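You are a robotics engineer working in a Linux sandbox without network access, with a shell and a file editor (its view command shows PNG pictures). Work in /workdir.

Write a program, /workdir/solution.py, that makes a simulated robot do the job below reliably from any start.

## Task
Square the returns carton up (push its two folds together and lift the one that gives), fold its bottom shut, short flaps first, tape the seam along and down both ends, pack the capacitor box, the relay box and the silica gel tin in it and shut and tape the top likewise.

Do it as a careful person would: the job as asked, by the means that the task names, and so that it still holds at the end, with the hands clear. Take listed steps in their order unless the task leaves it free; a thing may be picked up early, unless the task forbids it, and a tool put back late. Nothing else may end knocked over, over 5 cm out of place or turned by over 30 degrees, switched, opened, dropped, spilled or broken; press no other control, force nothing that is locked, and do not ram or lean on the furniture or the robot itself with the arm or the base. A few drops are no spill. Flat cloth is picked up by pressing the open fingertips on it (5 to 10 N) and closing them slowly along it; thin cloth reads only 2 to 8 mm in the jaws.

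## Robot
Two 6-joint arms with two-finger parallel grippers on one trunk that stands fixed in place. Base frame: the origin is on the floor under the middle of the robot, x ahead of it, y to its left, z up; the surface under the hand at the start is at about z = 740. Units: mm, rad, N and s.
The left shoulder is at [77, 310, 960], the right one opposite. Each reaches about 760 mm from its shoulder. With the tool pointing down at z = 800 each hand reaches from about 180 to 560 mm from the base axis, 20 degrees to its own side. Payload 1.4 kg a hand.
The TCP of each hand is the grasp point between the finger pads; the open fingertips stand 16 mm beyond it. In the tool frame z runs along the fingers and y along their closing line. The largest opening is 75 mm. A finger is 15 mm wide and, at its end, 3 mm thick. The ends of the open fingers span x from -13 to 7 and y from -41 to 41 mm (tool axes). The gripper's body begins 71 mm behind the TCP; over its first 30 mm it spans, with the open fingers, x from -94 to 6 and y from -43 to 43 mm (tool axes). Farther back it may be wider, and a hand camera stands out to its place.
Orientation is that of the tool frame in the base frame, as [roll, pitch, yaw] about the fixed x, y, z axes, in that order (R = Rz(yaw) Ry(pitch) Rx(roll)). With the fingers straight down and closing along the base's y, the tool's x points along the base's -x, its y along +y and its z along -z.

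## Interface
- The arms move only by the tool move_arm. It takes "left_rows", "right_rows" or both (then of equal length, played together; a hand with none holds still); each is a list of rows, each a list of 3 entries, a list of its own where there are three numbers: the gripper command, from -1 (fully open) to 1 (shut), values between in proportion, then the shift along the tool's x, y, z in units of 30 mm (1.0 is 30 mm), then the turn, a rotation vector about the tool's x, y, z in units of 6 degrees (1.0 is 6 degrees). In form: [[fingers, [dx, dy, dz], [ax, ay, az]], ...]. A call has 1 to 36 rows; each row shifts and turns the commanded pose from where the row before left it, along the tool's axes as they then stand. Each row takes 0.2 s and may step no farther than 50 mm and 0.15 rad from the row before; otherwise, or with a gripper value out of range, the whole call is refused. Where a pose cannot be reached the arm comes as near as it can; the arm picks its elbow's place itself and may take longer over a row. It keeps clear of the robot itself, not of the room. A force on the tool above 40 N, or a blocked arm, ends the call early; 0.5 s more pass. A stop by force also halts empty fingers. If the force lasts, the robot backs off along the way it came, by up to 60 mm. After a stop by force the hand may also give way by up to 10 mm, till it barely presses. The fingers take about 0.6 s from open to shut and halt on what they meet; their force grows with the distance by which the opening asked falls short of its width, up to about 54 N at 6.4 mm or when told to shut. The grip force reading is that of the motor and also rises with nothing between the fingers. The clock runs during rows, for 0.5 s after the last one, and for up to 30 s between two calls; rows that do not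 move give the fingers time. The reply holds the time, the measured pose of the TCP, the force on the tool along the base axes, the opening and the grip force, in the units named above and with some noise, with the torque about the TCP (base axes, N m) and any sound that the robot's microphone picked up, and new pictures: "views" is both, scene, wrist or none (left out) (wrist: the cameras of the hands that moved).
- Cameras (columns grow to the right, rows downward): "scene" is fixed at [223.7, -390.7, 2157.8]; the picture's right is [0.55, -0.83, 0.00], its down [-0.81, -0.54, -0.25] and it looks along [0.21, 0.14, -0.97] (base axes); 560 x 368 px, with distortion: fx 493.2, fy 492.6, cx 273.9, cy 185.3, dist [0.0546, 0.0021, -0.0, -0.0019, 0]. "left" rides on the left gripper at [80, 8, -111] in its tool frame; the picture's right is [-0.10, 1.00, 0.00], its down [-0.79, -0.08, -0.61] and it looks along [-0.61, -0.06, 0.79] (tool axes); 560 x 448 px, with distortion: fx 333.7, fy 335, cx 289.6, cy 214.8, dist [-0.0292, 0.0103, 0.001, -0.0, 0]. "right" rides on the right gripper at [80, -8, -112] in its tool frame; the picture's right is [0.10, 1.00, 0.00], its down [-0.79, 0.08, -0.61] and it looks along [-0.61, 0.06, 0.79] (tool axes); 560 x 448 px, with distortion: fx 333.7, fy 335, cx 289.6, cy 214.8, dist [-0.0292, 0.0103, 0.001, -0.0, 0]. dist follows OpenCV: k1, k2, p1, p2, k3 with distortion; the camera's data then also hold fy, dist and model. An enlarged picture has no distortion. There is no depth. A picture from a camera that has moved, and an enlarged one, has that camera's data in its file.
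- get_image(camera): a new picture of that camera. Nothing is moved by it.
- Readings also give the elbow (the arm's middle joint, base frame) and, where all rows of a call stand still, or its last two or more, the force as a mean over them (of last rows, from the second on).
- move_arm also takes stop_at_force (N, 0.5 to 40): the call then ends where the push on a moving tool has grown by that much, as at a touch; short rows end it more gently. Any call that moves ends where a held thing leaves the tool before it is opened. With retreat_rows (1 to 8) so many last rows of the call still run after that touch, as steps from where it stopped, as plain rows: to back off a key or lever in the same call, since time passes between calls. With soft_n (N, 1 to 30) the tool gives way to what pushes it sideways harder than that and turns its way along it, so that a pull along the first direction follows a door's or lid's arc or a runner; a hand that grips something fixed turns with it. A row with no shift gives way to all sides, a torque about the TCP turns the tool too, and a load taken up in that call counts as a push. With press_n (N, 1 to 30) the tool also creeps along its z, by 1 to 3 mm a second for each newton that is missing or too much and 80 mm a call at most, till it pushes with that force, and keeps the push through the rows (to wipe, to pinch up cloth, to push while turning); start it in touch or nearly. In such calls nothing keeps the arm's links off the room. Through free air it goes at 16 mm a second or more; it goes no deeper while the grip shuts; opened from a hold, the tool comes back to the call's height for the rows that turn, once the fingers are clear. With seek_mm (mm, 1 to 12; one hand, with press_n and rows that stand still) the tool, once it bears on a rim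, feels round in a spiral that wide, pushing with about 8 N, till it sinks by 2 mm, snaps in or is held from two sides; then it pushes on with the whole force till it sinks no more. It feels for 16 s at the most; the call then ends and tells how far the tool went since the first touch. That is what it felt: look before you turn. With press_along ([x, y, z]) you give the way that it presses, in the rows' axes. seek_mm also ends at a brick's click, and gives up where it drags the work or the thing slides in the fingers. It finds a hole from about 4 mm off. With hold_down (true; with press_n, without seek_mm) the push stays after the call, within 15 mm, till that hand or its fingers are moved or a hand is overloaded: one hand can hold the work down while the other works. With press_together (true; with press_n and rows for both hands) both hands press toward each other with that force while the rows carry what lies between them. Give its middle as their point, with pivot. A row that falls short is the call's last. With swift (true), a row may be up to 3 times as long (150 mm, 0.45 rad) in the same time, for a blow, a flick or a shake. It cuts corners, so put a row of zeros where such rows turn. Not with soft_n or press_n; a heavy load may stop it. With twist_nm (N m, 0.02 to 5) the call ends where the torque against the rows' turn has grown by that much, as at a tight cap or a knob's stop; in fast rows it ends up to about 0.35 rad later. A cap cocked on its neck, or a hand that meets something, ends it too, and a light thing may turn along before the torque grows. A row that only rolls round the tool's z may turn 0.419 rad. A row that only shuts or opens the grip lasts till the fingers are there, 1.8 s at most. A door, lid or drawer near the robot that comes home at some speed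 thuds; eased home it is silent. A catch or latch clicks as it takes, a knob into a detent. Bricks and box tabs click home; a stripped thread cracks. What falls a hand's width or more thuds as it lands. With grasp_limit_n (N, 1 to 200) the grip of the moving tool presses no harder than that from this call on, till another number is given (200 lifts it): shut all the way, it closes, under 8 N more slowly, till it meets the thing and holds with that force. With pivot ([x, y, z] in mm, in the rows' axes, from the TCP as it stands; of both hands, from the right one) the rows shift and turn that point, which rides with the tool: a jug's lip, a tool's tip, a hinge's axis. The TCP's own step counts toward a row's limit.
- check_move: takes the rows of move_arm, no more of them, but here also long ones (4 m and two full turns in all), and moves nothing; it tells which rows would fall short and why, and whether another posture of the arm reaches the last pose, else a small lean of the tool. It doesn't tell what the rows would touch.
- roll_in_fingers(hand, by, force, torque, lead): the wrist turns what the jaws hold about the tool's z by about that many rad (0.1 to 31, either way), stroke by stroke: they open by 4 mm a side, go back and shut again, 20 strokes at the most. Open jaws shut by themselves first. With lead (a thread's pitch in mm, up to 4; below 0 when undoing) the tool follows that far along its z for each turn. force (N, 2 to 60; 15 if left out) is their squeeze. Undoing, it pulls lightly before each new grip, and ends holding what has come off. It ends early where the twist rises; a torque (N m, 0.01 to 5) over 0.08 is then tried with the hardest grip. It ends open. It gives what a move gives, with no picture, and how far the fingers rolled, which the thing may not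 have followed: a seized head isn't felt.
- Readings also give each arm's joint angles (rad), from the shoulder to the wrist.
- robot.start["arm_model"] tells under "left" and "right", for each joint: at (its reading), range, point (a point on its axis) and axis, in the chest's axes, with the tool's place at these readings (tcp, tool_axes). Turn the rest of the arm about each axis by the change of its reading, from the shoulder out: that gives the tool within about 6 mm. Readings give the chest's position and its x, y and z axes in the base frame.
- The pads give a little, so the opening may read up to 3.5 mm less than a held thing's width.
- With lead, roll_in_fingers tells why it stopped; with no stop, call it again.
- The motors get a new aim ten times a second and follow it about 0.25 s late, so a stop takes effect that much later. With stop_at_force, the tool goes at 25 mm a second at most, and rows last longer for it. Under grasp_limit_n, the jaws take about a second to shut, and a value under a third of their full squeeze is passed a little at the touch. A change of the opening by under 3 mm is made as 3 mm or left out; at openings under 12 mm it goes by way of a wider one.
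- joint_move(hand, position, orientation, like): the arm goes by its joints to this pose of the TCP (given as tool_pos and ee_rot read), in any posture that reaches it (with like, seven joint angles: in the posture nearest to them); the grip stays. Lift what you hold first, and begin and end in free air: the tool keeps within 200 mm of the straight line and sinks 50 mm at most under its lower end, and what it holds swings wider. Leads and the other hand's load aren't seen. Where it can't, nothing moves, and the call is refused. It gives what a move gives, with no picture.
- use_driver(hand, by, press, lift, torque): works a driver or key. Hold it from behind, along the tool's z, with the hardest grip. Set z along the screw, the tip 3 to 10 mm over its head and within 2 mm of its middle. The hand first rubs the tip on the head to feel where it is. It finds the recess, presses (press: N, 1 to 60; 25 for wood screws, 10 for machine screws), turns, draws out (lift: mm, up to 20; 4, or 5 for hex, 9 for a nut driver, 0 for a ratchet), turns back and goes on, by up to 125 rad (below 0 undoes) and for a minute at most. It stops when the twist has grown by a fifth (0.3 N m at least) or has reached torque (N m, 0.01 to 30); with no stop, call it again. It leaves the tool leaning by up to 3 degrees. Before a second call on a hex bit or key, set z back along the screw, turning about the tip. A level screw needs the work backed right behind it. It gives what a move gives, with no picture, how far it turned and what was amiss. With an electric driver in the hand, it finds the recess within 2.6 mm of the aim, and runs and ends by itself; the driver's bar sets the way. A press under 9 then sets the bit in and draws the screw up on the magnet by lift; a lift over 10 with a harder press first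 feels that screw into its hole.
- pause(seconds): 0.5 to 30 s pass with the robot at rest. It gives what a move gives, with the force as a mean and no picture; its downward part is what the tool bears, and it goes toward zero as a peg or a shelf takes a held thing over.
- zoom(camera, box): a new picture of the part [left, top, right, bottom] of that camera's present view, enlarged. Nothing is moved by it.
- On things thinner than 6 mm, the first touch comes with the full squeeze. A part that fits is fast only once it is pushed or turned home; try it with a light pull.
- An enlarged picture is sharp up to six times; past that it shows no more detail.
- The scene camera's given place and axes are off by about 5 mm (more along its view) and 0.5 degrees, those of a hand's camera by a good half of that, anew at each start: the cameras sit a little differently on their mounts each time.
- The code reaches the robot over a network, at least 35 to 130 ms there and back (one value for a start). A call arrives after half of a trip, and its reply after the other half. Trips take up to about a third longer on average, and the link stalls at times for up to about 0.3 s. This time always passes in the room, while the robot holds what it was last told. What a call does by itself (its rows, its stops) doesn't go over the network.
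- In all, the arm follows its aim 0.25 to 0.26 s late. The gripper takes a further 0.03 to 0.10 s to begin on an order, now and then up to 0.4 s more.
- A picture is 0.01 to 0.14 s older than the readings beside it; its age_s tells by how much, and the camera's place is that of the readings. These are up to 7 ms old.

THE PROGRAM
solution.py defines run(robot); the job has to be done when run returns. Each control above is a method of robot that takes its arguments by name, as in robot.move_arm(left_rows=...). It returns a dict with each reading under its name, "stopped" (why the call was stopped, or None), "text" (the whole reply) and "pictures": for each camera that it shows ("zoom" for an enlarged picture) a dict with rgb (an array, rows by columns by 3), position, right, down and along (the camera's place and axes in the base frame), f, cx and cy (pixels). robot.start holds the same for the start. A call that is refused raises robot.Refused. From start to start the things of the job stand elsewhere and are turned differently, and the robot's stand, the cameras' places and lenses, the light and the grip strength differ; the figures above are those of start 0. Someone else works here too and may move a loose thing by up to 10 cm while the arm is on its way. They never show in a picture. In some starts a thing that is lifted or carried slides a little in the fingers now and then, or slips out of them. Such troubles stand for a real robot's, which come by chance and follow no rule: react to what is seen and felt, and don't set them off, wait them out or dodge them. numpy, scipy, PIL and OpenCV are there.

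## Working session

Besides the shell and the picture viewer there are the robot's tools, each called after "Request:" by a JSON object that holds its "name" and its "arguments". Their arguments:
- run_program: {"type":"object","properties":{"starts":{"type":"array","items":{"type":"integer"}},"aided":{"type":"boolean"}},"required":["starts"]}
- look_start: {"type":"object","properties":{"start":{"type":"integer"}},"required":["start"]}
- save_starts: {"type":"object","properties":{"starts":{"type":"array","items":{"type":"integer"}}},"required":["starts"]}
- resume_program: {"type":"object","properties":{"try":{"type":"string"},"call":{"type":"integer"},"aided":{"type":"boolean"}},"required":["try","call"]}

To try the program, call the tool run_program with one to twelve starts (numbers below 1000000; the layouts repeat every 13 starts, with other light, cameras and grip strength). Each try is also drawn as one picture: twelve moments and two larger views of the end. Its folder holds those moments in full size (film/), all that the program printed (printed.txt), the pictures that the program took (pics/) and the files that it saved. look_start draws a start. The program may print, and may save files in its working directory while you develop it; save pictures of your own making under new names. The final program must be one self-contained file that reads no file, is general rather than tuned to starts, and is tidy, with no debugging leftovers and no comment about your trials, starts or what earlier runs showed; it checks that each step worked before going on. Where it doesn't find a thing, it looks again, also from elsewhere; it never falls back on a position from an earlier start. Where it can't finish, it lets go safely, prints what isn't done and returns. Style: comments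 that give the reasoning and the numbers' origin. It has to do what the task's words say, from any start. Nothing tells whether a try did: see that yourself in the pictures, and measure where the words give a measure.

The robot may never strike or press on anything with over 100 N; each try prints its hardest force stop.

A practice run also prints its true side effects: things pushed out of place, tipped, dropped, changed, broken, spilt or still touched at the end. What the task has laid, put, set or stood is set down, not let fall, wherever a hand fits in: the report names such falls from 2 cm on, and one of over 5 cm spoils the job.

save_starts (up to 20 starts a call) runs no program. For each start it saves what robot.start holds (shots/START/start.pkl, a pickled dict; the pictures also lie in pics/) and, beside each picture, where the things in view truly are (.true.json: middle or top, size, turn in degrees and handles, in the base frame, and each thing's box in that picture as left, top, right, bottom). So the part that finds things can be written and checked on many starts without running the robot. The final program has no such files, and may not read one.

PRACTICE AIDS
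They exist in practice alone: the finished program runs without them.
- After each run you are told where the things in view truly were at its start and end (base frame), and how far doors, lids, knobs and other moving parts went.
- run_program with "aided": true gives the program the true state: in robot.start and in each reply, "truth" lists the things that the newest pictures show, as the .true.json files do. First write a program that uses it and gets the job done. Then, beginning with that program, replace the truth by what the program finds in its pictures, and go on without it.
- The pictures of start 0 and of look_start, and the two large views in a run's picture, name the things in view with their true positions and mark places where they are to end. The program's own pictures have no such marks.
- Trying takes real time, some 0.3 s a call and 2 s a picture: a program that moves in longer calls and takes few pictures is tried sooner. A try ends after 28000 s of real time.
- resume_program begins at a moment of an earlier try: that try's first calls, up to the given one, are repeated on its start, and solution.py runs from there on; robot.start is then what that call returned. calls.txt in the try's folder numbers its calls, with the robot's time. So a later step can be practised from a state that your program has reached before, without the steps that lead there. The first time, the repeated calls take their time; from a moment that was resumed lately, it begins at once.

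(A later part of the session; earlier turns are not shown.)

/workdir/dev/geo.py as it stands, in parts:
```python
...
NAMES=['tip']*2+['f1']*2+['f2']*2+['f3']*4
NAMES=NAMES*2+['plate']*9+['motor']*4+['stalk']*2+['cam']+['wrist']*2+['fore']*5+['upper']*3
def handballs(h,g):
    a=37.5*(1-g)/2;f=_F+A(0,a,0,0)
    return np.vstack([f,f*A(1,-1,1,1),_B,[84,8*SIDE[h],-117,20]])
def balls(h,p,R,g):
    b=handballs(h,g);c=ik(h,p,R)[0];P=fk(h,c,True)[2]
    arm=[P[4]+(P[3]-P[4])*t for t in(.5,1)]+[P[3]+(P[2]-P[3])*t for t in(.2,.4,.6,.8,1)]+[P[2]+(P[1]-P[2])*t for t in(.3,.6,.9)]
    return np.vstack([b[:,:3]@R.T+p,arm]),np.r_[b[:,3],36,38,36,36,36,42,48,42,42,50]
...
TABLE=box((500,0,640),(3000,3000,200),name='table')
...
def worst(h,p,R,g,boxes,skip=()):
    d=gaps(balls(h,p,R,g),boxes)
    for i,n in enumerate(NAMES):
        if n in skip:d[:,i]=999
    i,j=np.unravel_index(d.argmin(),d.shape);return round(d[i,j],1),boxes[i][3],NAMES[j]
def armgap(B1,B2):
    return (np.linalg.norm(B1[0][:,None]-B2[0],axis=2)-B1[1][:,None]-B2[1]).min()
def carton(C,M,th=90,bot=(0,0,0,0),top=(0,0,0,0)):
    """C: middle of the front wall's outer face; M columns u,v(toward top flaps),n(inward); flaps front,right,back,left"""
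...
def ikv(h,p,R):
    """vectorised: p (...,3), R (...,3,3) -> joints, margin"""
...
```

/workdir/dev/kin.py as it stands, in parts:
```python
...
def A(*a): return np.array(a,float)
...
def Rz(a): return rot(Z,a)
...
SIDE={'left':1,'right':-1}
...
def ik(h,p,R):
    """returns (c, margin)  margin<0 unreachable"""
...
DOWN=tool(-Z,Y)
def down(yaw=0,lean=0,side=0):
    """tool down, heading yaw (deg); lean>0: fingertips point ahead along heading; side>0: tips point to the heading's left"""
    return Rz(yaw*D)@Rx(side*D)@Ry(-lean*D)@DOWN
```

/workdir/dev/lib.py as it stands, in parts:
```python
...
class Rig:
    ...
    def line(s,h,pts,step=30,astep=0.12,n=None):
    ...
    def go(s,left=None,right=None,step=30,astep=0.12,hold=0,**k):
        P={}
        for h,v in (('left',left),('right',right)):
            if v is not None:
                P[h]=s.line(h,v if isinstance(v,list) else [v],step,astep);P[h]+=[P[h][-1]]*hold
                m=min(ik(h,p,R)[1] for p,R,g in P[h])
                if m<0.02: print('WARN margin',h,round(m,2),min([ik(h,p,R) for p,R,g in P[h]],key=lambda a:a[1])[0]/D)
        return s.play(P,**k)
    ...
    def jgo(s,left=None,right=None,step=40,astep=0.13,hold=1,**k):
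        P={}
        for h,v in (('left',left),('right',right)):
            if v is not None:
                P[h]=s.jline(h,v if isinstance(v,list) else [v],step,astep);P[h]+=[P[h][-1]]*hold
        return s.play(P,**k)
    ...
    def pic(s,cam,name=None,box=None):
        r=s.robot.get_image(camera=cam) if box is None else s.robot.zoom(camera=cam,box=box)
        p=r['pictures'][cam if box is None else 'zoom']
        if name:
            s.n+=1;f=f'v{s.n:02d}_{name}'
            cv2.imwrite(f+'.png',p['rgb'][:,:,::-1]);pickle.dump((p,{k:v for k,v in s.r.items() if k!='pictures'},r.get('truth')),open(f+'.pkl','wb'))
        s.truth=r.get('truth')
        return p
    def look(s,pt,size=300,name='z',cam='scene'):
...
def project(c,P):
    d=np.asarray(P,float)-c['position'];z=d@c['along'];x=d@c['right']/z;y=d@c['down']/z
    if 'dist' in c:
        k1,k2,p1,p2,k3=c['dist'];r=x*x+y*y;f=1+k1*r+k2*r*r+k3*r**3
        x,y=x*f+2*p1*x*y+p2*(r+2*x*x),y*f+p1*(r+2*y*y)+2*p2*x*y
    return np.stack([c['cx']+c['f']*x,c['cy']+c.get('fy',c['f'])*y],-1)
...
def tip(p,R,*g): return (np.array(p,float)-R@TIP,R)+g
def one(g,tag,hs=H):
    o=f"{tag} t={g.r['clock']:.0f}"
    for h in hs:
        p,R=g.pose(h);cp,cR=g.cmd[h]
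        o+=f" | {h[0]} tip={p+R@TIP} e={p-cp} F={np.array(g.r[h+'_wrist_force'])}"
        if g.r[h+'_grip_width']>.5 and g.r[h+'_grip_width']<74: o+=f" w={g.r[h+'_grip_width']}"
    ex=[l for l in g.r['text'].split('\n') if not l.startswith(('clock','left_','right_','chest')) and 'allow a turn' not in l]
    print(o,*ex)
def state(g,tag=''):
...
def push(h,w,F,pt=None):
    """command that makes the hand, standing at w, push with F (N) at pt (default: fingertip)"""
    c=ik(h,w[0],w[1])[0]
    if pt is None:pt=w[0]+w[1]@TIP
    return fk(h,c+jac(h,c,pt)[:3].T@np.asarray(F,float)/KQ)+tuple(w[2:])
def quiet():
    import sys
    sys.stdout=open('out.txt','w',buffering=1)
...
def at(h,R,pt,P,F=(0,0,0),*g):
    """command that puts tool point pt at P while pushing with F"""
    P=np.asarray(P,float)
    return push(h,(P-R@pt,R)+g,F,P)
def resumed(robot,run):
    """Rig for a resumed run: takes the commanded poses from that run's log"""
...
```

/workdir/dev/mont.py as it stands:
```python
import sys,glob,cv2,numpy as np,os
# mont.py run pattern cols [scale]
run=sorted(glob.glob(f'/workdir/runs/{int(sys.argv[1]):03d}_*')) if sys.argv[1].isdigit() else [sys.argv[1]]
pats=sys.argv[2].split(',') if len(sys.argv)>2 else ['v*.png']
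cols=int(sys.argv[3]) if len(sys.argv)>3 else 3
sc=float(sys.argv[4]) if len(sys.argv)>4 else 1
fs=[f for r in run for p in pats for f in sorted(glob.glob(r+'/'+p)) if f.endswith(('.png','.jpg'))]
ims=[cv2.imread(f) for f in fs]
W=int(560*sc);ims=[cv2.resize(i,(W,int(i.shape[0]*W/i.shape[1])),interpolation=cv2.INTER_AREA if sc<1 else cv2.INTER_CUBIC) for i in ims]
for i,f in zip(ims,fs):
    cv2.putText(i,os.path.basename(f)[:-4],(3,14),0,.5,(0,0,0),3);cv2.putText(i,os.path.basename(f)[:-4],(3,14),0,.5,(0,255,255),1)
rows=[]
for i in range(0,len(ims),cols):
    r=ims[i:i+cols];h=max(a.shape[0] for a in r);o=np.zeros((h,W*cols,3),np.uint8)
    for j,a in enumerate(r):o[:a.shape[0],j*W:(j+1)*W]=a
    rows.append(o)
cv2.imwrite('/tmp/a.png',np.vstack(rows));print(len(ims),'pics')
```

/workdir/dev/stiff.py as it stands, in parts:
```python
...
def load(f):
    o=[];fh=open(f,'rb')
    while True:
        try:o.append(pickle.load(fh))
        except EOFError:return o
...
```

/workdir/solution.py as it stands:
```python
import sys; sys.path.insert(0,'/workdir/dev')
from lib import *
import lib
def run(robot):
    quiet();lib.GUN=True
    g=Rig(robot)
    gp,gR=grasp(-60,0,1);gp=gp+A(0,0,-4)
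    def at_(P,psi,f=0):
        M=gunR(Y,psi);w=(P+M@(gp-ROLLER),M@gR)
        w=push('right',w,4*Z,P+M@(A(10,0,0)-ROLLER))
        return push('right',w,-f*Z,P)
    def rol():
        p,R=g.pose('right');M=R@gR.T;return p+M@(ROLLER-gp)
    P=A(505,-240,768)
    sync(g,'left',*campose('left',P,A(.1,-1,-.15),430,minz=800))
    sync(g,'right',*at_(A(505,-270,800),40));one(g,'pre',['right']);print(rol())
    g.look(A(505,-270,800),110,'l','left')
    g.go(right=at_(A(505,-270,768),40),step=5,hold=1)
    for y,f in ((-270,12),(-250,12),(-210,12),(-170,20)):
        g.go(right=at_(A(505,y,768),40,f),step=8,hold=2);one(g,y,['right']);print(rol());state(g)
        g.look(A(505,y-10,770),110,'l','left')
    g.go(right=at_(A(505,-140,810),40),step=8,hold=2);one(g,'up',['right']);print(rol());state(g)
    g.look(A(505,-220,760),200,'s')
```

Request:
{"name": "resume_program", "arguments": {"try": "017_start6", "call": 27, "aided": true}}

```text
start 6: the program ran to its end; ended at 50 s after 25 calls; force stops 0; side effects: w gun is still touched; picture: runs/019_start6/film.png
truly, at the start (base frame, mm): returns carton middle [491.0, -7.0, 742.0], turned -85.0 degrees; capacitor box middle [599.0, 328.0, 769.0], turned -21.0 degrees; returns carton inside top [446.0, -11.0, 828.0], turned -85.0 degrees; relay box middle [494.0, 263.0, 766.0], turned -79.0 degrees; silica gel tin middle [611.0, 190.0, 769.0], turned -178.0 degrees; returns carton front bottom flap middle [397.0, -15.0, 742.0], turned to 0.0 degrees (shut 90.0, open 0.0); returns carton left bottom flap middle [398.0, 21.0, 749.0], turned to 0.0 degrees (shut 90.0, open 0.0); returns carton back bottom flap middle [412.0, -184.0, 752.0], turned to 0.0 degrees (shut 90.0, open 0.0); returns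 carton left wall middle [488.0, 28.0, 749.0], turned to 2.0 degrees (shut 90.0, open 0.0); returns carton back wall middle [505.0, -176.0, 752.0], turned to 178.0 degrees (shut 90.0, open 0.0); returns carton left top flap middle [578.0, 36.0, 749.0], turned to 0.0 degrees (shut 90.0, open 0.0); returns carton front top flap middle [584.0, 1.0, 742.0], turned to 0.0 degrees (shut 90.0, open 0.0); returns board middle [492.0, 263.0, 744.0], turned -79.0 degrees; returns carton back top flap middle [599.0, -168.0, 752.0], turned to 0.0 degrees (shut 90.0, open 0.0)
truly, at the end (base frame, mm): capacitor box middle [599.0, 328.0, 769.0], turned -21.0 degrees; returns carton inside top [446.0, -11.0, 829.0], turned -85.0 degrees; relay box middle [494.0, 263.0, 766.0], turned -79.0 degrees; silica gel tin middle [611.0, 190.0, 769.0], turned -178.0 degrees; red tape gun middle [513.0, -217.0, 904.0], turned -92.0 degrees; returns carton back bottom flap middle [412.0, -184.0, 752.0], turned to 0.0 degrees (shut 90.0, open 0.0); returns carton front bottom flap middle [397.0, -15.0, 742.0], turned to 0.0 degrees (shut 90.0, open 0.0); returns carton back wall middle [505.0, -176.0, 752.0], turned to 178.0 degrees (shut 90.0, open 0.0); returns carton left bottom flap middle [398.0, 21.0, 749.0], turned to 0.0 degrees (shut 90.0, open 0.0); returns carton back top flap middle [599.0, -168.0, 752.0], turned to 0.0 degrees (shut 90.0, open 0.0); returns carton left wall middle [488.0, 28.0, 749.0], turned to 2.0 degrees (shut 90.0, open 0.0); returns carton front top flap middle [584.0, 1.0, 742.0], turned to 0.0 degrees (shut 90.0, open 0.0); returns carton left top flap middle [578.0, 36.0, 749.0], turned to 0.0 degrees (shut 90.0, open 0.0); leaflet middle [861.0, -127.0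, 873.0], turned -102.0 degrees; returns board middle [492.0, 263.0, 744.0], turned -79.0 degrees
truly, parts that move: returns carton front bottom flap turns from 90 (shut) to 0 (open) degrees: 0 at the start, 0 to 0 on the way, 0 at the end; returns carton left bottom flap turns from 90 (shut) to 0 (open) degrees: 0 at the start, 0 to 0 on the way, 0 at the end; returns carton back bottom flap turns from 90 (shut) to 0 (open) degrees: 0 at the start, 0 to 0 on the way, 0 at the end; returns carton left wall turns from 90 (shut) to 0 (open) degrees: 2 at the start, 2 to 2 on the way, 2 at the end; returns carton back wall turns from 90 (shut) to 0 (open) degrees: 178 at the start, 178 to 178 on the way, 178 at the end; returns carton left top flap turns from 90 (shut) to 0 (open) degrees: 0 at the start, 0 to 0 on the way, 0 at the end; returns carton front top flap turns from 90 (shut) to 0 (open) degrees: 0 at the start, 0 to 0 on the way, 0 at the end; returns carton back top flap turns from 90 (shut) to 0 (open) degrees: 0 at the start, 0 to 0 on the way, 0 at the end
```

```bash
cd /workdir; cat runs/019*/out.txt | cut -c1-150; python dev/mont.py 19 'v*.png' 3
```

```text
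pre t=42 | r tip=[ 524.  -164.7  969.1] e=[ -2.3   0.3 -13.5] F=[ 0.9  0.  -2.3] w=21.8
[ 500.  -271.7  796.6]
STOPPED ['right hand out of reach, approached as far as the arm can: row 7 (row 7: the arm would meet the other arm; short by 5.0 mm and 0.0 rad)']
STOPPED ['right hand out of reach, approached as far as the arm can: row 1 (row 1: the arm would meet the other arm; short by 7.0 mm and 0.035 rad)']
-270 t=45 | r tip=[ 525. -164.  947.] e=[0. 0. 0.] F=[ 0.4  0.1 -1.8] w=21.8 right hand out of reach, approached as far as the arm can: row 1 (row 1: 
[ 502.6 -270.1  773.8]
   STATE  gun=[513.0, -217.0, 904.0] yaw=-92.0 tilt=85 LW=2
STOPPED ['right hand out of reach, approached as far as the arm can: row 1 (row 1: the arm would meet the other arm; short by 7.0 mm and 0.035 rad)']
-250 t=46 | r tip=[ 525. -164.  947.] e=[0. 0. 0.] F=[ 1.1 -0.4 -0.5] w=21.8 right hand out of reach, approached as far as the arm can: row 1 (row 1: 
[ 502.6 -270.1  773.8]
   STATE  gun=[513.0, -217.0, 904.0] yaw=-92.0 tilt=85 LW=2
STOPPED ['right hand out of reach, approached as far as the arm can: row 1 (row 1: the arm would meet the other arm; short by 8.0 mm and 0.017 rad)']
-210 t=48 | r tip=[ 525.  -164.1  946.9] e=[0. 0. 0.] F=[ 1.1 -1.2 -1.4] w=21.8 right hand out of reach, approached as far as the arm can: row 1 (row 
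[ 502.6 -270.2  773.7]
   STATE  gun=[513.0, -217.0, 904.0] yaw=-92.0 tilt=85 LW=2
STOPPED ['right hand out of reach, approached as far as the arm can: row 1 (row 1: the arm would meet the other arm; short by 7.0 mm and 0.017 rad)']
-170 t=49 | r tip=[ 525.  -164.1  946.9] e=[0. 0. 0.] F=[ 0.2 -1.1 -1.8] w=21.8 right hand out of reach, approached as far as the arm can: row 1 (row 
[ 502.6 -270.2  773.7]
   STATE  gun=[513.0, -217.0, 904.0] yaw=-92.0 tilt=85 LW=2
STOPPED ['right hand out of reach, approached as far as the arm can: row 1 (row 1: the arm would meet the other arm; short by 7.0 mm and 0.0 rad)']
up t=50 | r tip=[ 525.  -164.1  946.8] e=[0. 0. 0.] F=[-0.6 -0.6 -2.2] w=21.8 right hand out of reach, approached as far as the arm can: row 1 (row 1:
[ 502.6 -270.2  773.6]
   STATE  gun=[513.0, -217.0, 904.0] yaw=-92.0 tilt=85 LW=2
6 pics
```

View /tmp/a.png

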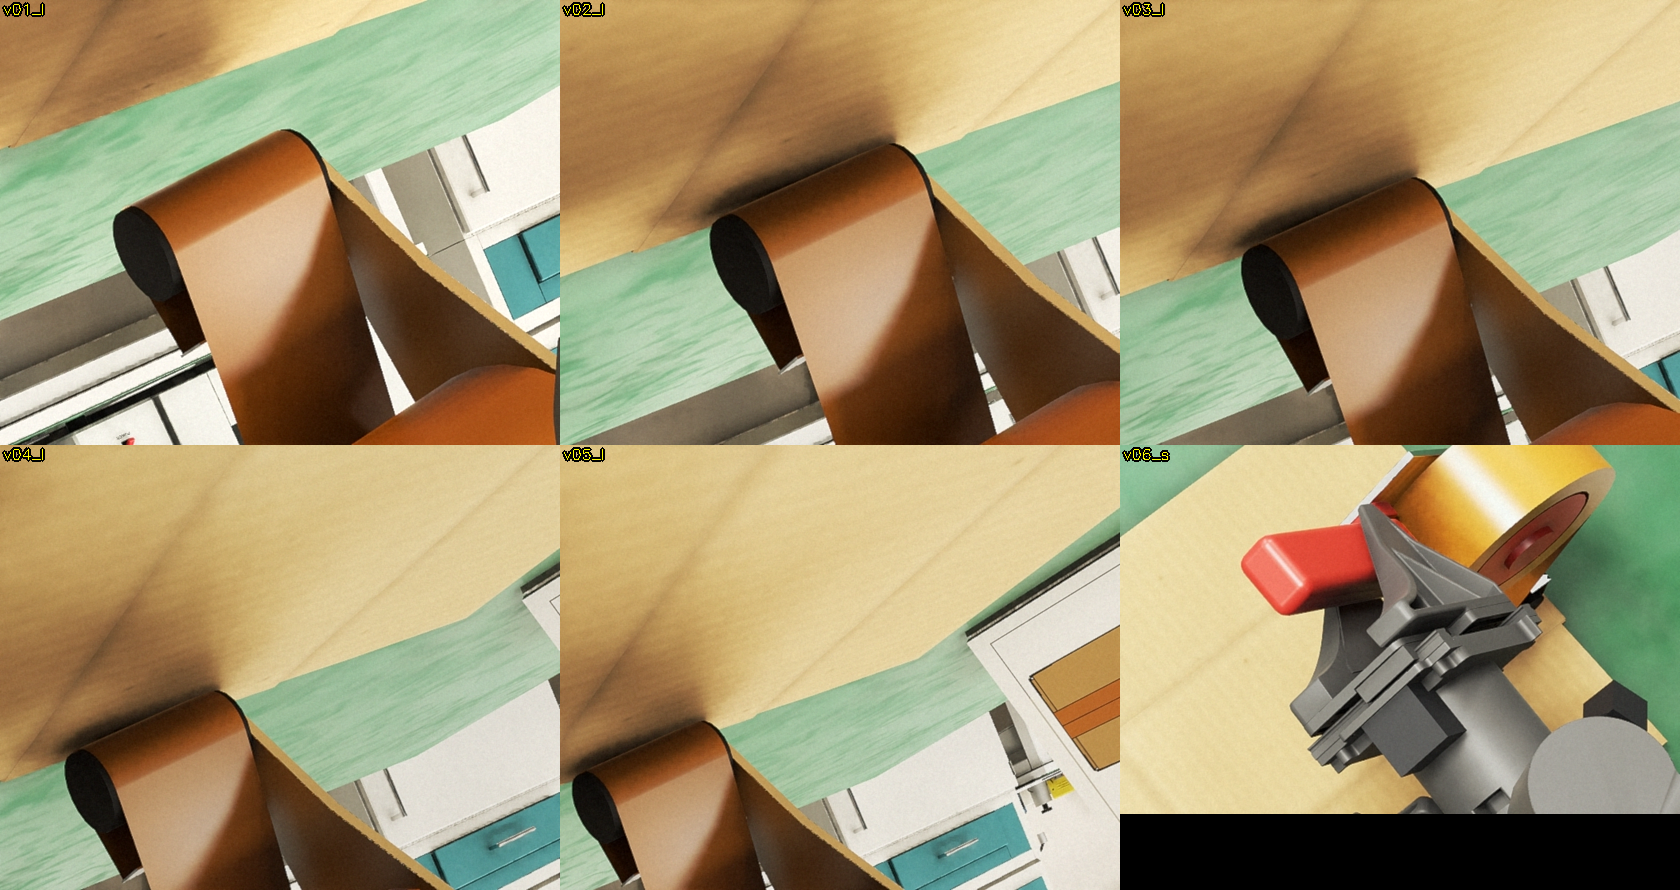

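```bash
cd /workdir; sed -i "s/A(.6,-.8,-.2),300,minz=775/A(.1,-1,-.15),430,minz=800/" solution.py; grep -n campose solution.py
```

```text
15:    sync(g,'left',*campose('left',P,A(.1,-1,-.15),430,minz=800))
```

Request:
{"name": "resume_program", "arguments": {"try": "017_start6", "call": 27, "aided": true}}

```text
start 6: the program ran to its end; ended at 57 s after 25 calls; force stops 0; side effects: w gun is still touched; picture: runs/020_start6/film.png
truly, at the start (base frame, mm): returns carton middle [491.0, -7.0, 742.0], turned -85.0 degrees; capacitor box middle [599.0, 328.0, 769.0], turned -21.0 degrees; returns carton inside top [446.0, -11.0, 828.0], turned -85.0 degrees; relay box middle [494.0, 263.0, 766.0], turned -79.0 degrees; silica gel tin middle [611.0, 190.0, 769.0], turned -178.0 degrees; returns carton front bottom flap middle [397.0, -15.0, 742.0], turned to 0.0 degrees (shut 90.0, open 0.0); returns carton left bottom flap middle [398.0, 21.0, 749.0], turned to 0.0 degrees (shut 90.0, open 0.0); returns carton back bottom flap middle [412.0, -184.0, 752.0], turned to 0.0 degrees (shut 90.0, open 0.0); returns carton left wall middle [488.0, 28.0, 749.0], turned to 2.0 degrees (shut 90.0, open 0.0); returns carton back wall middle [505.0, -176.0, 752.0], turned to 178.0 degrees (shut 90.0, open 0.0); returns carton left top flap middle [578.0, 36.0, 749.0], turned to 0.0 degrees (shut 90.0, open 0.0); returns carton front top flap middle [584.0, 1.0, 742.0], turned to 0.0 degrees (shut 90.0, open 0.0); returns board middle [492.0, 263.0, 744.0], turned -79.0 degrees; returns carton back top flap middle [599.0, -168.0, 752.0], turned to 0.0 degrees (shut 90.0, open 0.0)
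truly, at the end (base frame, mm): capacitor box middle [599.0, 328.0, 769.0], turned -21.0 degrees; returns carton inside top [446.0, -11.0, 828.0], turned -85.0 degrees; relay box middle [494.0, 263.0, 766.0], turned -79.0 degrees; silica gel tin middle [611.0, 190.0, 769.0], turned -178.0 degrees; red tape gun middle [514.0, -90.0, 938.0], turned -90.0 degrees; returns carton left wall middle [488.0, 28.0, 749.0], turned to 2.0 degrees (shut 90.0, open 0.0); returns carton left bottom flap middle [398.0, 21.0, 749.0], turned to 0.0 degrees (shut 90.0, open 0.0); returns carton front bottom flap middle [397.0, -15.0, 742.0], turned to 0.0 degrees (shut 90.0, open 0.0); returns carton left top flap middle [578.0, 36.0, 749.0], turned to 0.0 degrees (shut 90.0, open 0.0); returns carton front top flap middle [584.0, 1.0, 742.0], turned to 0.0 degrees (shut 90.0, open 0.0); returns board middle [492.0, 263.0, 744.0], turned -79.0 degrees; returns carton back wall middle [505.0, -176.0, 752.0], turned to 178.0 degrees (shut 90.0, open 0.0); returns carton back bottom flap middle [412.0, -184.0, 752.0], turned to 0.0 degrees (shut 90.0, open 0.0); returns carton back top flap middle [599.0, -168.0, 752.0], turned to 0.0 degrees (shut 90.0, open 0.0); leaflet middle [861.0, -127.0, 873.0], turned -102.0 degrees
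truly, parts that move: returns carton front bottom flap turns from 90 (shut) to 0 (open) degrees: 0 at the start, 0 to 0 on the way, 0 at the end; returns carton left bottom flap turns from 90 (shut) to 0 (open) degrees: 0 at the start, 0 to 0 on the way, 0 at the end; returns carton back bottom flap turns from 90 (shut) to 0 (open) degrees: 0 at the start, 0 to 0 on the way, 0 at the end; returns carton left wall turns from 90 (shut) to 0 (open) degrees: 2 at the start, 2 to 2 on the way, 2 at the end; returns carton back wall turns from 90 (shut) to 0 (open) degrees: 178 at the start, 178 to 178 on the way, 178 at the end; returns carton left top flap turns from 90 (shut) to 0 (open) degrees: 0 at the start, 0 to 0 on the way, 0 at the end; returns carton front top flap turns from 90 (shut) to 0 (open) degrees: 0 at the start, 0 to 0 on the way, 0 at the end; returns carton back top flap turns from 90 (shut) to 0 (open) degrees: 0 at the start, 0 to 0 on the way, 0 at the end
```

```bash
cd /workdir; cat runs/020*/out.txt | cut -c1-150; python dev/mont.py 20 'v*.png' 3 .8
```

```text
pre t=42 | r tip=[ 524.5 -164.   968.7] e=[ -1.8   1.  -13.9] F=[-0.7 -0.8 -2.6] w=21.8
[ 500.6 -271.3  796.4]
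-270 t=46 | r tip=[ 523.  -168.5  939.5] e=[ 1.1 -5.7 14.2] F=[-0.5 -0.4  6.2] w=21.8
[ 500.8 -269.6  763.3]
   STATE  gun=[511.0, -222.0, 899.0] yaw=-92.0 tilt=87 LW=2
-250 t=48 | r tip=[ 523.1 -150.   940.4] e=[ 0.9 -7.1 14.2] F=[-0.8 -2.5  5.6] w=21.8
[ 501.2 -249.7  763.4]
   STATE  gun=[511.0, -205.0, 899.0] yaw=-92.0 tilt=88 LW=2
-210 t=51 | r tip=[ 523.8 -110.2  940.9] e=[ 1.1 -7.3 13.5] F=[-0.4 -1.3  7.7] w=21.8
[ 500.6 -209.9  764. ]
   STATE  gun=[512.0, -165.0, 900.0] yaw=-93.0 tilt=87 LW=2
-170 t=53 | r tip=[524.6 -73.9 939.1] e=[  4.  -12.3  24.1] F=[ 0.1 -1.4 12.7] w=21.8
[ 500.8 -169.9  760.3]
   STATE  gun=[513.0, -129.0, 900.0] yaw=-92.0 tilt=89 LW=2
up t=57 | r tip=[523.8 -34.9 979.5] e=[ -2.    0.1 -11.7] F=[ 0.4 -1.2 -5.5] w=21.8
[ 501.2 -142.4  807.2]
   STATE  gun=[514.0, -90.0, 938.0] yaw=-90.0 tilt=88 LW=2
6 pics
```

View /tmp/a.png

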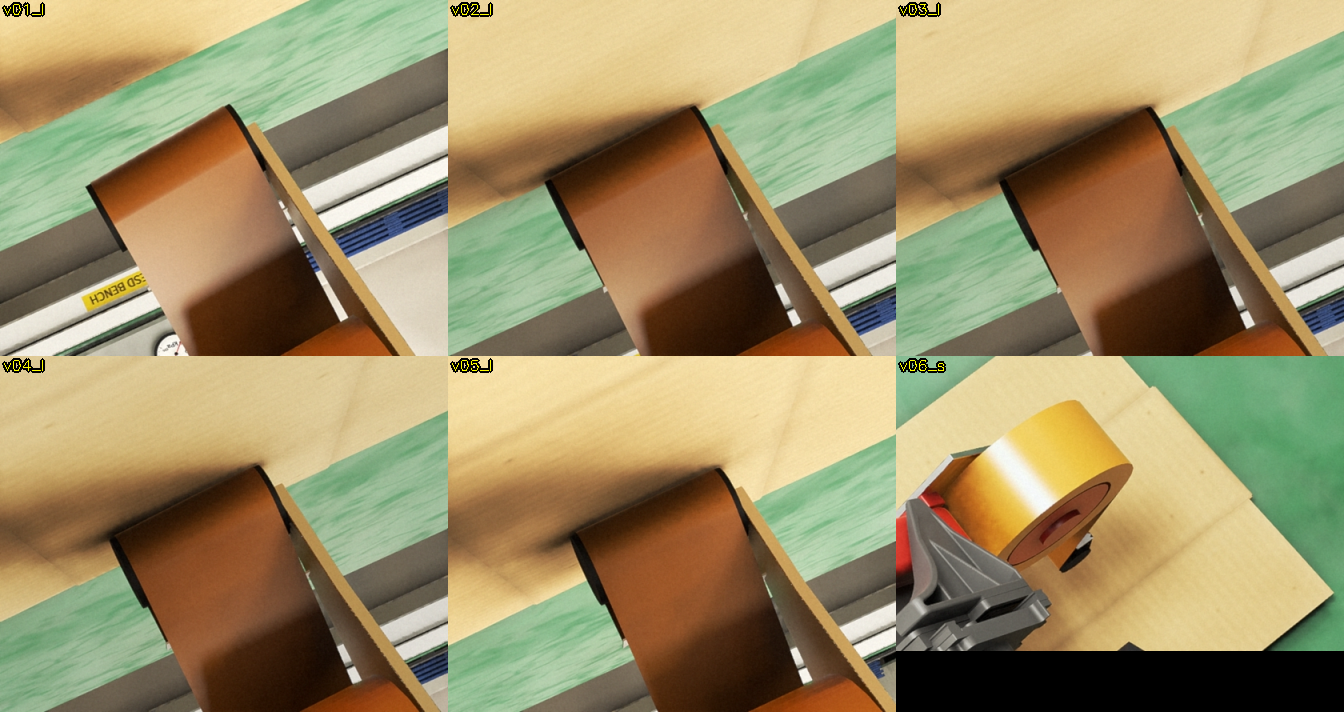

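```bash
cd /workdir; cat > /tmp/s.py <<'E'
import sys; sys.path.insert(0,'/workdir/dev')
from lib import *
C,yaw=A(484,1,740),5
u=Rz((yaw-90)*D)@X;v=np.cross(Z,u);M=np.column_stack([u,v,Z])
P=lambda a,b,c:C+a*u+b*v+c*Z
W=carton(C,M)+[TABLE]
PT=A(-3,5,7)
for lean in(20,30,40):
  for side in(-30,-40):
    R=down(yaw,lean,side);p=P(120,0,171)-R@PT
    RL=down(-50,35);pl=tip(P(-80,0,170),RL)[0]
    print(lean,side,round(ik('right',p,R)[1],2),worst('right',p,R,1,W,('tip','f1')),round(ik('left',pl,RL)[1],2),armgap(balls('right',p,R,1),balls('left',pl,RL,1)).round())
for lean in(60,65,70,75,80):
  for z in(50,65,80):
    R=down(yaw,lean);p=P(118,-120,z);o=f'{lean} {z} m={ik("right",p,R)[1]:.2f} back={ik("right",p-45*R[:,2],R)[1]:.2f} {worst("right",p,R,0,W)}'
    for (cx,cy,fy) in((440,-130,0),(440,-130,-20),(440,-180,-10)):
        R2=down(fy,lean-90);p2=A(cx,cy,996)+Rz(fy*D)@A(z-85,-118,0);o+=f' {ik("right",p2,R2)[1]:.2f}'
    print(o)
E
python /tmp/s.py | sed 's/np.float64//g'
```

```text
20 -30 0.13 ((19.5), 'KW', 'f2') 0.61 52.0
20 -40 0.05 ((15.9), 'KW', 'f2') 0.61 22.0
30 -30 0.33 ((17.2), 'KW', 'f2') 0.61 58.0
30 -40 0.27 ((13.9), 'KW', 'f2') 0.61 31.0
40 -30 0.56 ((14.2), 'KW', 'f2') 0.61 72.0
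40 -40 0.5 ((11.3), 'KW', 'f2') 0.61 51.0
60 50 m=0.35 back=0.24 ((-0.1), 'KBF', 'plate') -0.74 -0.43 -0.63
60 65 m=0.35 back=0.25 ((-11.3), 'KBF', 'f3') -0.73 -0.51 -0.75
60 80 m=0.36 back=0.26 ((-1.7), 'KBF', 'f3') -0.72 -0.66 -0.74
65 50 m=0.31 back=0.18 ((3.3), 'table', 'cam') -0.69 -0.33 -0.48
65 65 m=0.30 back=0.18 ((-5.2), 'KBF', 'f3') -0.68 -0.40 -0.69
65 80 m=0.30 back=0.19 ((-1.2), 'KBF', 'f3') -0.67 -0.49 -0.69
70 50 m=0.12 back=0.14 ((-8.9), 'table', 'cam') -0.56 -0.24 -0.36
70 65 m=0.21 back=0.14 ((3.6), 'KBF', 'f3') -0.63 -0.29 -0.45
70 80 m=0.26 back=0.14 ((4.2), 'KBF', 'f3') -0.62 -0.36 -0.64
75 50 m=-0.12 back=-0.16 ((-20.9), 'table', 'cam') -0.36 -0.15 -0.24
75 65 m=-0.04 back=-0.05 ((-5.9), 'table', 'cam') -0.55 -0.20 -0.30
75 80 m=0.05 back=0.07 ((9.1), 'table', 'cam') -0.56 -0.25 -0.40
80 50 m=-0.36 back=-0.47 ((-32.4), 'table', 'cam') -0.22 -0.07 -0.13
80 65 m=-0.29 back=-0.39 ((-17.4), 'table', 'cam') -0.29 -0.10 -0.18
80 80 m=-0.22 back=-0.29 ((-2.4), 'table', 'cam') -0.50 -0.14 -0.24
```

```bash
cd /workdir; cat >> dev/geo.py <<'E'
def orients(hs=range(-120,121,15),ls=range(0,91,10),rs=range(-180,180,15)):
    K=[(a,b,c) for a in hs for b in ls for c in rs if b>0 or a==hs[0]]
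    k=np.array(K)*D
    return K,Ro.from_euler('ZY',np.c_[k[:,0],-k[:,1]]).as_matrix()@DOWN@Ro.from_euler('z',k[:,2:3]).as_matrix()
OK_,OR_=orients()
def ori(a,b,c): return down(a,b)@Rz(c*D)
def search(h,steps,g=1,pt=A(-3,0,16),skip=('tip',),top=5,mw=60,K=OK_,Rs=OR_,cap=15):
    """steps: (P,boxes[,turn]) ; one orientation for all"""
    b=handballs(h,g);b=b[[i for i in range(len(b)) if NAMES[i] not in skip]]
    idx=np.arange(len(Rs));m=np.full(len(Rs),9.);cl=np.full(len(Rs),999.)
    for st in steps:
        P,boxes=st[:2];R=Rs[idx] if len(st)<3 else st[2]@Rs[idx]
        p=P-R@pt;m[idx]=np.minimum(m[idx],ikv(h,p,R)[1]);k=m[idx]>-.05;idx,R,p=idx[k],R[k],p[k]
        Q=np.einsum('nij,bj->nbi',R,b[:,:3])+p[:,None]
        for c,hs,M,n in boxes:
            q=np.abs((Q-c)@M)-hs;d=np.linalg.norm(np.maximum(q,0),axis=2)+np.minimum(q.max(2),0)-b[:,3]
            cl[idx]=np.minimum(cl[idx],d.min(1))
    sc=np.minimum(np.minimum(m[idx]*mw,cl[idx]),cap)+.01*(m[idx]*mw+np.minimum(cl[idx],40))
    return [(K[i],round(float(m[i]),2),round(float(cl[i]),1)) for i in idx[np.argsort(-sc)[:top]]]
E
cat > /tmp/s.py <<'E'
import sys; sys.path.insert(0,'/workdir/dev')
from lib import *
for C,yaw in((A(484,1,740),5),(A(450,-150,740),0),(A(430,-250,740),0)):
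  u=Rz((yaw-90)*D)@X;v=np.cross(Z,u);M=np.column_stack([u,v,Z])
  P=lambda a,b,c:C+a*u+b*v+c*Z
  for h in H:
    s=-SIDE[h]
    for top in (60,90,110):
      best=[]
      for z in(60,85,110):
        st=[]
        for a in np.linspace(0,top,5):
            W=carton(C,M,bot=(0,a*(s>0),0,a*(s<0)))+[TABLE]
            st.append((P(s*(118-68*np.sin(a*D)+6*np.cos(a*D)),-51-68*np.cos(a*D)-6*np.sin(a*D),z),W))
        best+=[(min(r[1]*60,r[2]),z,r) for r in search(h,st,top=1,skip=('tip','f1'))]
      print(C[:2],h,top,max(best)[1:] if best else None)
E
python /tmp/s.py | sed 's/np.float64//g'
```

```text
[484.   1.] left 60 (60, ((0, 70, 75), 0.4, 17.4))
[484.   1.] left 90 (60, ((0, 70, 90), 0.4, 16.9))
[484.   1.] left 110 (60, ((0, 70, 90), 0.4, 16.9))
[484.   1.] right 60 (60, ((60, 60, 120), 0.44, 24.3))
[484.   1.] right 90 (85, ((-30, 70, -150), 0.31, 15.8))
[484.   1.] right 110 (85, ((-15, 80, -90), 0.26, 17.4))
[ 450. -150.] left 60 (85, ((-15, 70, 75), 0.6, 19.1))
[ 450. -150.] left 90 (60, ((-15, 70, 90), 0.6, 18.5))
[ 450. -150.] left 110 (60, ((-15, 70, 90), 0.6, 18.5))
[ 450. -150.] right 60 (60, ((60, 60, 135), 0.49, 23.4))
[ 450. -150.] right 90 (60, ((-30, 70, -105), 0.26, 14.0))
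[ 450. -150.] right 110 (60, ((-30, 70, -105), 0.26, 14.0))
[ 430. -250.] left 60 (110, ((-15, 80, 75), 0.42, 22.1))
[ 430. -250.] left 90 (85, ((-15, 80, 105), 0.41, 21.2))
[ 430. -250.] left 110 (85, ((-15, 80, 105), 0.42, 21.2))
[ 430. -250.] right 60 (85, ((60, 60, -180), 0.52, 24.5))
[ 430. -250.] right 90 (60, ((30, 60, 90), 0.25, 15.3))
[ 430. -250.] right 110 (85, ((30, 70, 120), 0.19, 7.0))
```

```bash
cd /workdir; cat > solution.py <<'E'
import sys; sys.path.insert(0,'/workdir/dev')
from lib import *
def run(robot):
    quiet()
    g=resumed(robot,12)
    C,yaw=A(484,1,740),5
    u=Rz((yaw-90)*D)@X;v=np.cross(Z,u)
    P=lambda a,b,c:C+a*u+b*v+c*Z
    RL=down(yaw,5,-33)
    PT=A(-3,4,7)
    def arc(a,R,dz=0):
        c=A(118+168*np.cos(a*D),3+168*np.sin(a*D))
        return at('right',R,PT,P(c[0]+1,0,c[1]+dz))
    g.go(right=[arc(78,down(yaw,20,-22),-1),arc(86,down(yaw,35,-38),-2)],hold=1,step=12);one(g,'corner');state(g)
    RT=down(-50,35)
    g.go(left=tip(P(-150,0,60),RL),step=20,hold=1);state(g)
    g.jgo(left=[tip(P(-170,0,200),RT),tip(P(-80,0,200),RT)])
    g.go(left=[tip(P(-80,0,172),RT),push('left',tip(P(-80,0,170),RT),-10*Z)],step=8,hold=1);one(g,'roof');state(g)
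    RF=ori(-15,80,-90)
    g.go(right=tip(P(170,0,215),down(yaw,35,-20)),step=20,hold=1);state(g)
    fl=lambda a:tip(P(118-68*np.sin(a*D)+6*np.cos(a*D),-51-68*np.cos(a*D)-6*np.sin(a*D),85),RF)
    g.jgo(right=[tip(P(230,-140,160),down(0,60)),tip(P(175,-130,100),RF)]);one(g,'pre');state(g)
    g.go(right=tip(P(135,-119,85),RF),step=15)
    for top in (30,60,90,115):
        g.go(right=[fl(a) for a in range(0,top+1,5)],step=15,hold=2);one(g,top,['right']);state(g,'bent')
        if top==90:g.pic('right','r')
        g.go(right=[fl(a) for a in range(top,-6,-15)],step=25,hold=1);state(g,'free')
    robot.pause(seconds=10);state(g,'later')
    g.look(P(0,0,50),450,'s');g.pic('right','r')
E
```

```text
(no output)
```

Request:
{"name": "resume_program", "arguments": {"try": "012_start6", "call": 26, "aided": true}}

```text
start 6: the program ran to its end; ended at 70 s after 34 calls; force stops 0; side effects: none; picture: runs/021_start6/film.png
truly, at the start (base frame, mm): returns carton middle [491.0, -7.0, 742.0], turned -85.0 degrees; capacitor box middle [599.0, 328.0, 769.0], turned -21.0 degrees; returns carton inside top [446.0, -11.0, 828.0], turned -85.0 degrees; relay box middle [494.0, 263.0, 766.0], turned -79.0 degrees; silica gel tin middle [611.0, 190.0, 769.0], turned -178.0 degrees; returns carton front bottom flap middle [397.0, -15.0, 742.0], turned to 0.0 degrees (shut 90.0, open 0.0); returns carton left bottom flap middle [398.0, 21.0, 749.0], turned to 0.0 degrees (shut 90.0, open 0.0); returns carton back bottom flap middle [412.0, -184.0, 752.0], turned to 0.0 degrees (shut 90.0, open 0.0); returns carton left wall middle [488.0, 28.0, 749.0], turned to 2.0 degrees (shut 90.0, open 0.0); returns carton back wall middle [505.0,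 -176.0, 752.0], turned to 178.0 degrees (shut 90.0, open 0.0); returns carton left top flap middle [578.0, 36.0, 749.0], turned to 0.0 degrees (shut 90.0, open 0.0); returns carton front top flap middle [584.0, 1.0, 742.0], turned to 0.0 degrees (shut 90.0, open 0.0); returns board middle [492.0, 263.0, 744.0], turned -79.0 degrees; returns carton back top flap middle [599.0, -168.0, 752.0], turned to 0.0 degrees (shut 90.0, open 0.0)
truly, at the end (base frame, mm): returns carton middle [544.0, 50.0, 746.0], turned -101.0 degrees; capacitor box middle [599.0, 328.0, 769.0], turned -21.0 degrees; returns carton inside top [500.0, 55.0, 832.0], turned -101.0 degrees; relay box middle [494.0, 263.0, 766.0], turned -79.0 degrees; silica gel tin middle [611.0, 190.0, 769.0], turned -178.0 degrees; returns carton back bottom flap middle [421.0, -94.0, 792.0], turned to 0.1 degrees (shut 90.0, open 0.0); returns carton right bottom flap middle [418.0, -133.0, 763.0], turned to 0.2 degrees (shut 90.0, open 0.0); returns carton left bottom flap middle [463.0, 104.0, 775.0], turned to 0.0 degrees (shut 90.0, open 0.0); returns carton back wall middle [513.0, -112.0, 792.0], turned to 163.6 degrees (shut 90.0, open 0.0); returns carton left wall middle [551.0, 87.0, 775.0], turned to 16.4 degrees (shut 90.0, open 0.0); returns carton front bottom flap middle [452.0, 67.0, 746.0], turned to 0.5 degrees (shut 90.0, open 0.0); returns carton left top flap middle [640.0, 70.0, 775.0], turned to 0.0 degrees (shut 90.0, open 0.0); returns carton back top flap middle [605.0, -130.0, 792.0], turned to 0.0 degrees (shut 90.0, open 0.0); returns board middle [492.0, 263.0, 744.0], turned -79.0 degrees; returns carton front top flap middle [636.0, 32.0, 746.0], turned to 0.6 degrees (shut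 90.0, open 0.0); red tape gun middle [496.0, -468.0, 769.0], turned -12.0 degrees
truly, parts that move: returns carton front bottom flap turns from 90 (shut) to 0 (open) degrees: 0 at the start, 0 to 0.5 on the way, 0.5 at the end; returns carton left bottom flap turns from 90 (shut) to 0 (open) degrees: 0 at the start, 0 to 0 on the way, 0 at the end; returns carton back bottom flap turns from 90 (shut) to 0 (open) degrees: 0 at the start, 0 to 0.1 on the way, 0.1 at the end; returns carton left wall turns from 90 (shut) to 0 (open) degrees: 2 at the start, 2 to 79 on the way, 16.4 at the end; returns carton back wall turns from 90 (shut) to 0 (open) degrees: 178 at the start, 101 to 178 on the way, 163.6 at the end; returns carton left top flap turns from 90 (shut) to 0 (open) degrees: 0 at the start, 0 to 0 on the way, 0 at the end; returns carton front top flap turns from 90 (shut) to 0 (open) degrees: 0 at the start, 0 to 0.6 on the way, 0.6 at the end; returns carton back top flap turns from 90 (shut) to 0 (open) degrees: 0 at the start, 0 to 0 on the way, 0 at the end
```

```bash
cd /workdir; cat runs/021*/out.txt | cut -c1-190; python dev/mont.py 21 'v*.png' 3 .8
```

```text
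corner t=32 | l tip=[470.7 120.4 741.6] e=[-3.4  5.   0.3] F=[-2.1  5.   4. ] | r tip=[ 497.8 -149.1  915.5] e=[ -3.3 -11.7   9.7] F=[ 0.8 -0.3  6.4]
   STATE  C=[484.0, 0.0, 743.0] yaw=-85.0 tilt=0 LW=79 RW=79
   STATE  C=[483.0, 38.0, 768.0] yaw=-85.0 tilt=13 LW=79 RW=79
roof t=39 | l tip=[469.5  89.6 898.1] e=[1.3 0.5 1. ] F=[-2.4  0.9  0.1] | r tip=[ 499.6 -138.5  905.8] e=[-1.6 -1.9  0.5] F=[ 1.1  0.3 -0.3]
   STATE  C=[483.0, 44.0, 766.0] yaw=-85.0 tilt=12 LW=18 RW=18
   STATE  C=[483.0, 44.0, 766.0] yaw=-85.0 tilt=12 LW=18 RW=18
pre t=46 | l tip=[469.7  89.5 898.3] e=[1.5 0.4 1.2] F=[-0.9 -0.7  0.1] | r tip=[ 369.2 -184.2  840.5] e=[-0.6  0.4  0.5] F=[0.2 0.5 0.4]
   STATE  C=[483.0, 44.0, 766.0] yaw=-85.0 tilt=12 LW=18 RW=18
STOPPED ["right hand out of reach, approached as far as the arm can: row 1 (row 1: the arm would meet the robot's body; short by 11.0 mm and 0.0 rad)", 'the right forearm leant on something,
STOPPED ["right hand out of reach, approached as far as the arm can: row 1 (row 1: the arm would meet the robot's body; short by 12.0 mm and 0.0 rad)", 'the right forearm leant on something,
30 t=47 | r tip=[ 370.  -179.5  839.9] e=[0. 0. 0.] F=[-0.5 -1.7  3. ] right hand out of reach, approached as far as the arm can: row 1 (row 1: the arm would meet the robot's body; short by 
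   STATE bent C=[483.0, 44.0, 766.0] yaw=-85.0 tilt=12 LW=18 RW=18
STOPPED ["right hand out of reach, approached as far as the arm can: row 5 (row 5: the arm would meet the robot's body; short by 8.0 mm and 0.0 rad)", 'the right forearm leant on something, 
   STATE free C=[483.0, 44.0, 766.0] yaw=-85.0 tilt=12 LW=18 RW=18
STOPPED ["right hand out of reach, approached as far as the arm can: row 1 (row 1: the arm would meet the robot's body; short by 12.0 mm and 0.0 rad)"]
60 t=50 | r tip=[ 378.9 -108.   823.2] e=[0. 0. 0.] F=[ 0.1  1.2 -1.2] right hand out of reach, approached as far as the arm can: row 1 (row 1: the arm would meet the robot's body; short by 
   STATE bent C=[483.0, 44.0, 766.0] yaw=-85.0 tilt=12 LW=18 RW=18
STOPPED ["right hand out of reach, approached as far as the arm can: row 5 (row 5: the arm would meet the robot's body; short by 4.0 mm and 0.0 rad)"]
   STATE free C=[502.0, 44.0, 746.0] yaw=-93.0 tilt=2 LW=17 RW=17
STOPPED ["right hand out of reach, approached as far as the arm can: row 1 (row 1: the arm would meet the robot's body; short by 11.0 mm and 0.0 rad)"]
90 t=52 | r tip=[ 375.1 -111.6  825.3] e=[0. 0. 0.] F=[ 0.6  0.2 -1.5] right hand out of reach, approached as far as the arm can: row 1 (row 1: the arm would meet the robot's body; short by 
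   STATE bent C=[502.0, 44.0, 746.0] yaw=-93.0 tilt=2 LW=17 RW=17
STOPPED ["right hand out of reach, approached as far as the arm can: row 9 (row 9: the arm would meet the robot's body; short by 3.0 mm and 0.0 rad)"]
   STATE free C=[509.0, 46.0, 746.0] yaw=-95.0 tilt=2 LW=17
STOPPED ["right hand out of reach, approached as far as the arm can: row 1 (row 1: the arm would meet the robot's body; short by 12.0 mm and 0.0 rad)"]
115 t=56 | r tip=[ 377.2 -110.3  825.3] e=[0. 0. 0.] F=[ 1.4  0.2 -0.7] right hand out of reach, approached as far as the arm can: row 1 (row 1: the arm would meet the robot's body; short by
   STATE bent C=[509.0, 46.0, 746.0] yaw=-95.0 tilt=2 LW=17
STOPPED ["right hand out of reach, approached as far as the arm can: row 12 (row 12: the arm would meet the robot's body; short by 12.0 mm and 0.0 rad)"]
   STATE free C=[544.0, 50.0, 746.0] yaw=-101.0 tilt=2 LW=16
   STATE later C=[544.0, 50.0, 746.0] yaw=-101.0 tilt=2 LW=16
3 pics
```

View /tmp/a.png

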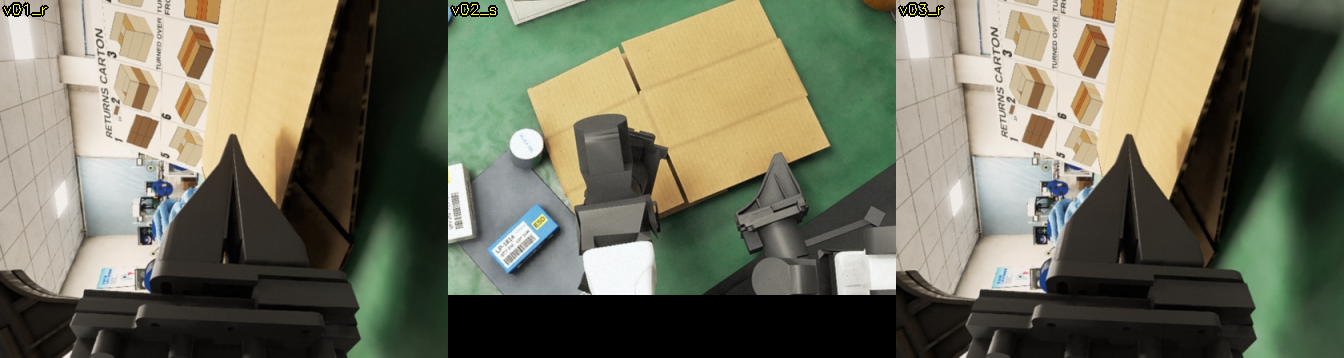

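```bash
cd /workdir; grep -m1 -o "the right forearm leant[^']*" runs/021*/out.txt; cat > /tmp/m.py <<'E'
import sys; sys.path.insert(0,'/workdir/dev')
from lib import *
def ortho(c,z,x0=-200,x1=1100,y0=-900,y1=700,s=.33):
    xs=np.arange(x1,x0,-1/s);ys=np.arange(y1,y0,-1/s)
    P=np.stack([*np.meshgrid(xs,ys,indexing='ij'),np.full((len(xs),len(ys)),z)],-1);u=project(c,P).astype(np.float32)
    im=cv2.remap(c['rgb'][:,:,::-1].copy(),u[...,0],u[...,1],cv2.INTER_LINEAR)
    for x in range(0,x1,200): cv2.line(im,(0,int((x1-x)*s)),(2000,int((x1-x)*s)),(0,0,255),1);cv2.putText(im,str(x),(0,int((x1-x)*s)),0,.4,(0,255,255))
    for y in range(-800,y1,200): cv2.line(im,(int((y1-y)*s),0),(int((y1-y)*s),2000),(0,0,255),1);cv2.putText(im,str(y),(int((y1-y)*s),10),0,.4,(0,255,255))
    return im
ims=[]
for i,z in((3,893),(8,893),(5,893),(6,740),(12,740),(7,740)):
    c=pickle.load(open(f'/workdir/shots/{i}/start.pkl','rb'))['pictures']['scene'];ims.append(ortho(c,z))
cv2.imwrite('/tmp/a.png',np.vstack([np.hstack(ims[:3]),np.hstack(ims[3:])]))
E
python /tmp/m.py
```

```text
the right forearm leant on something, up to 17 N
```

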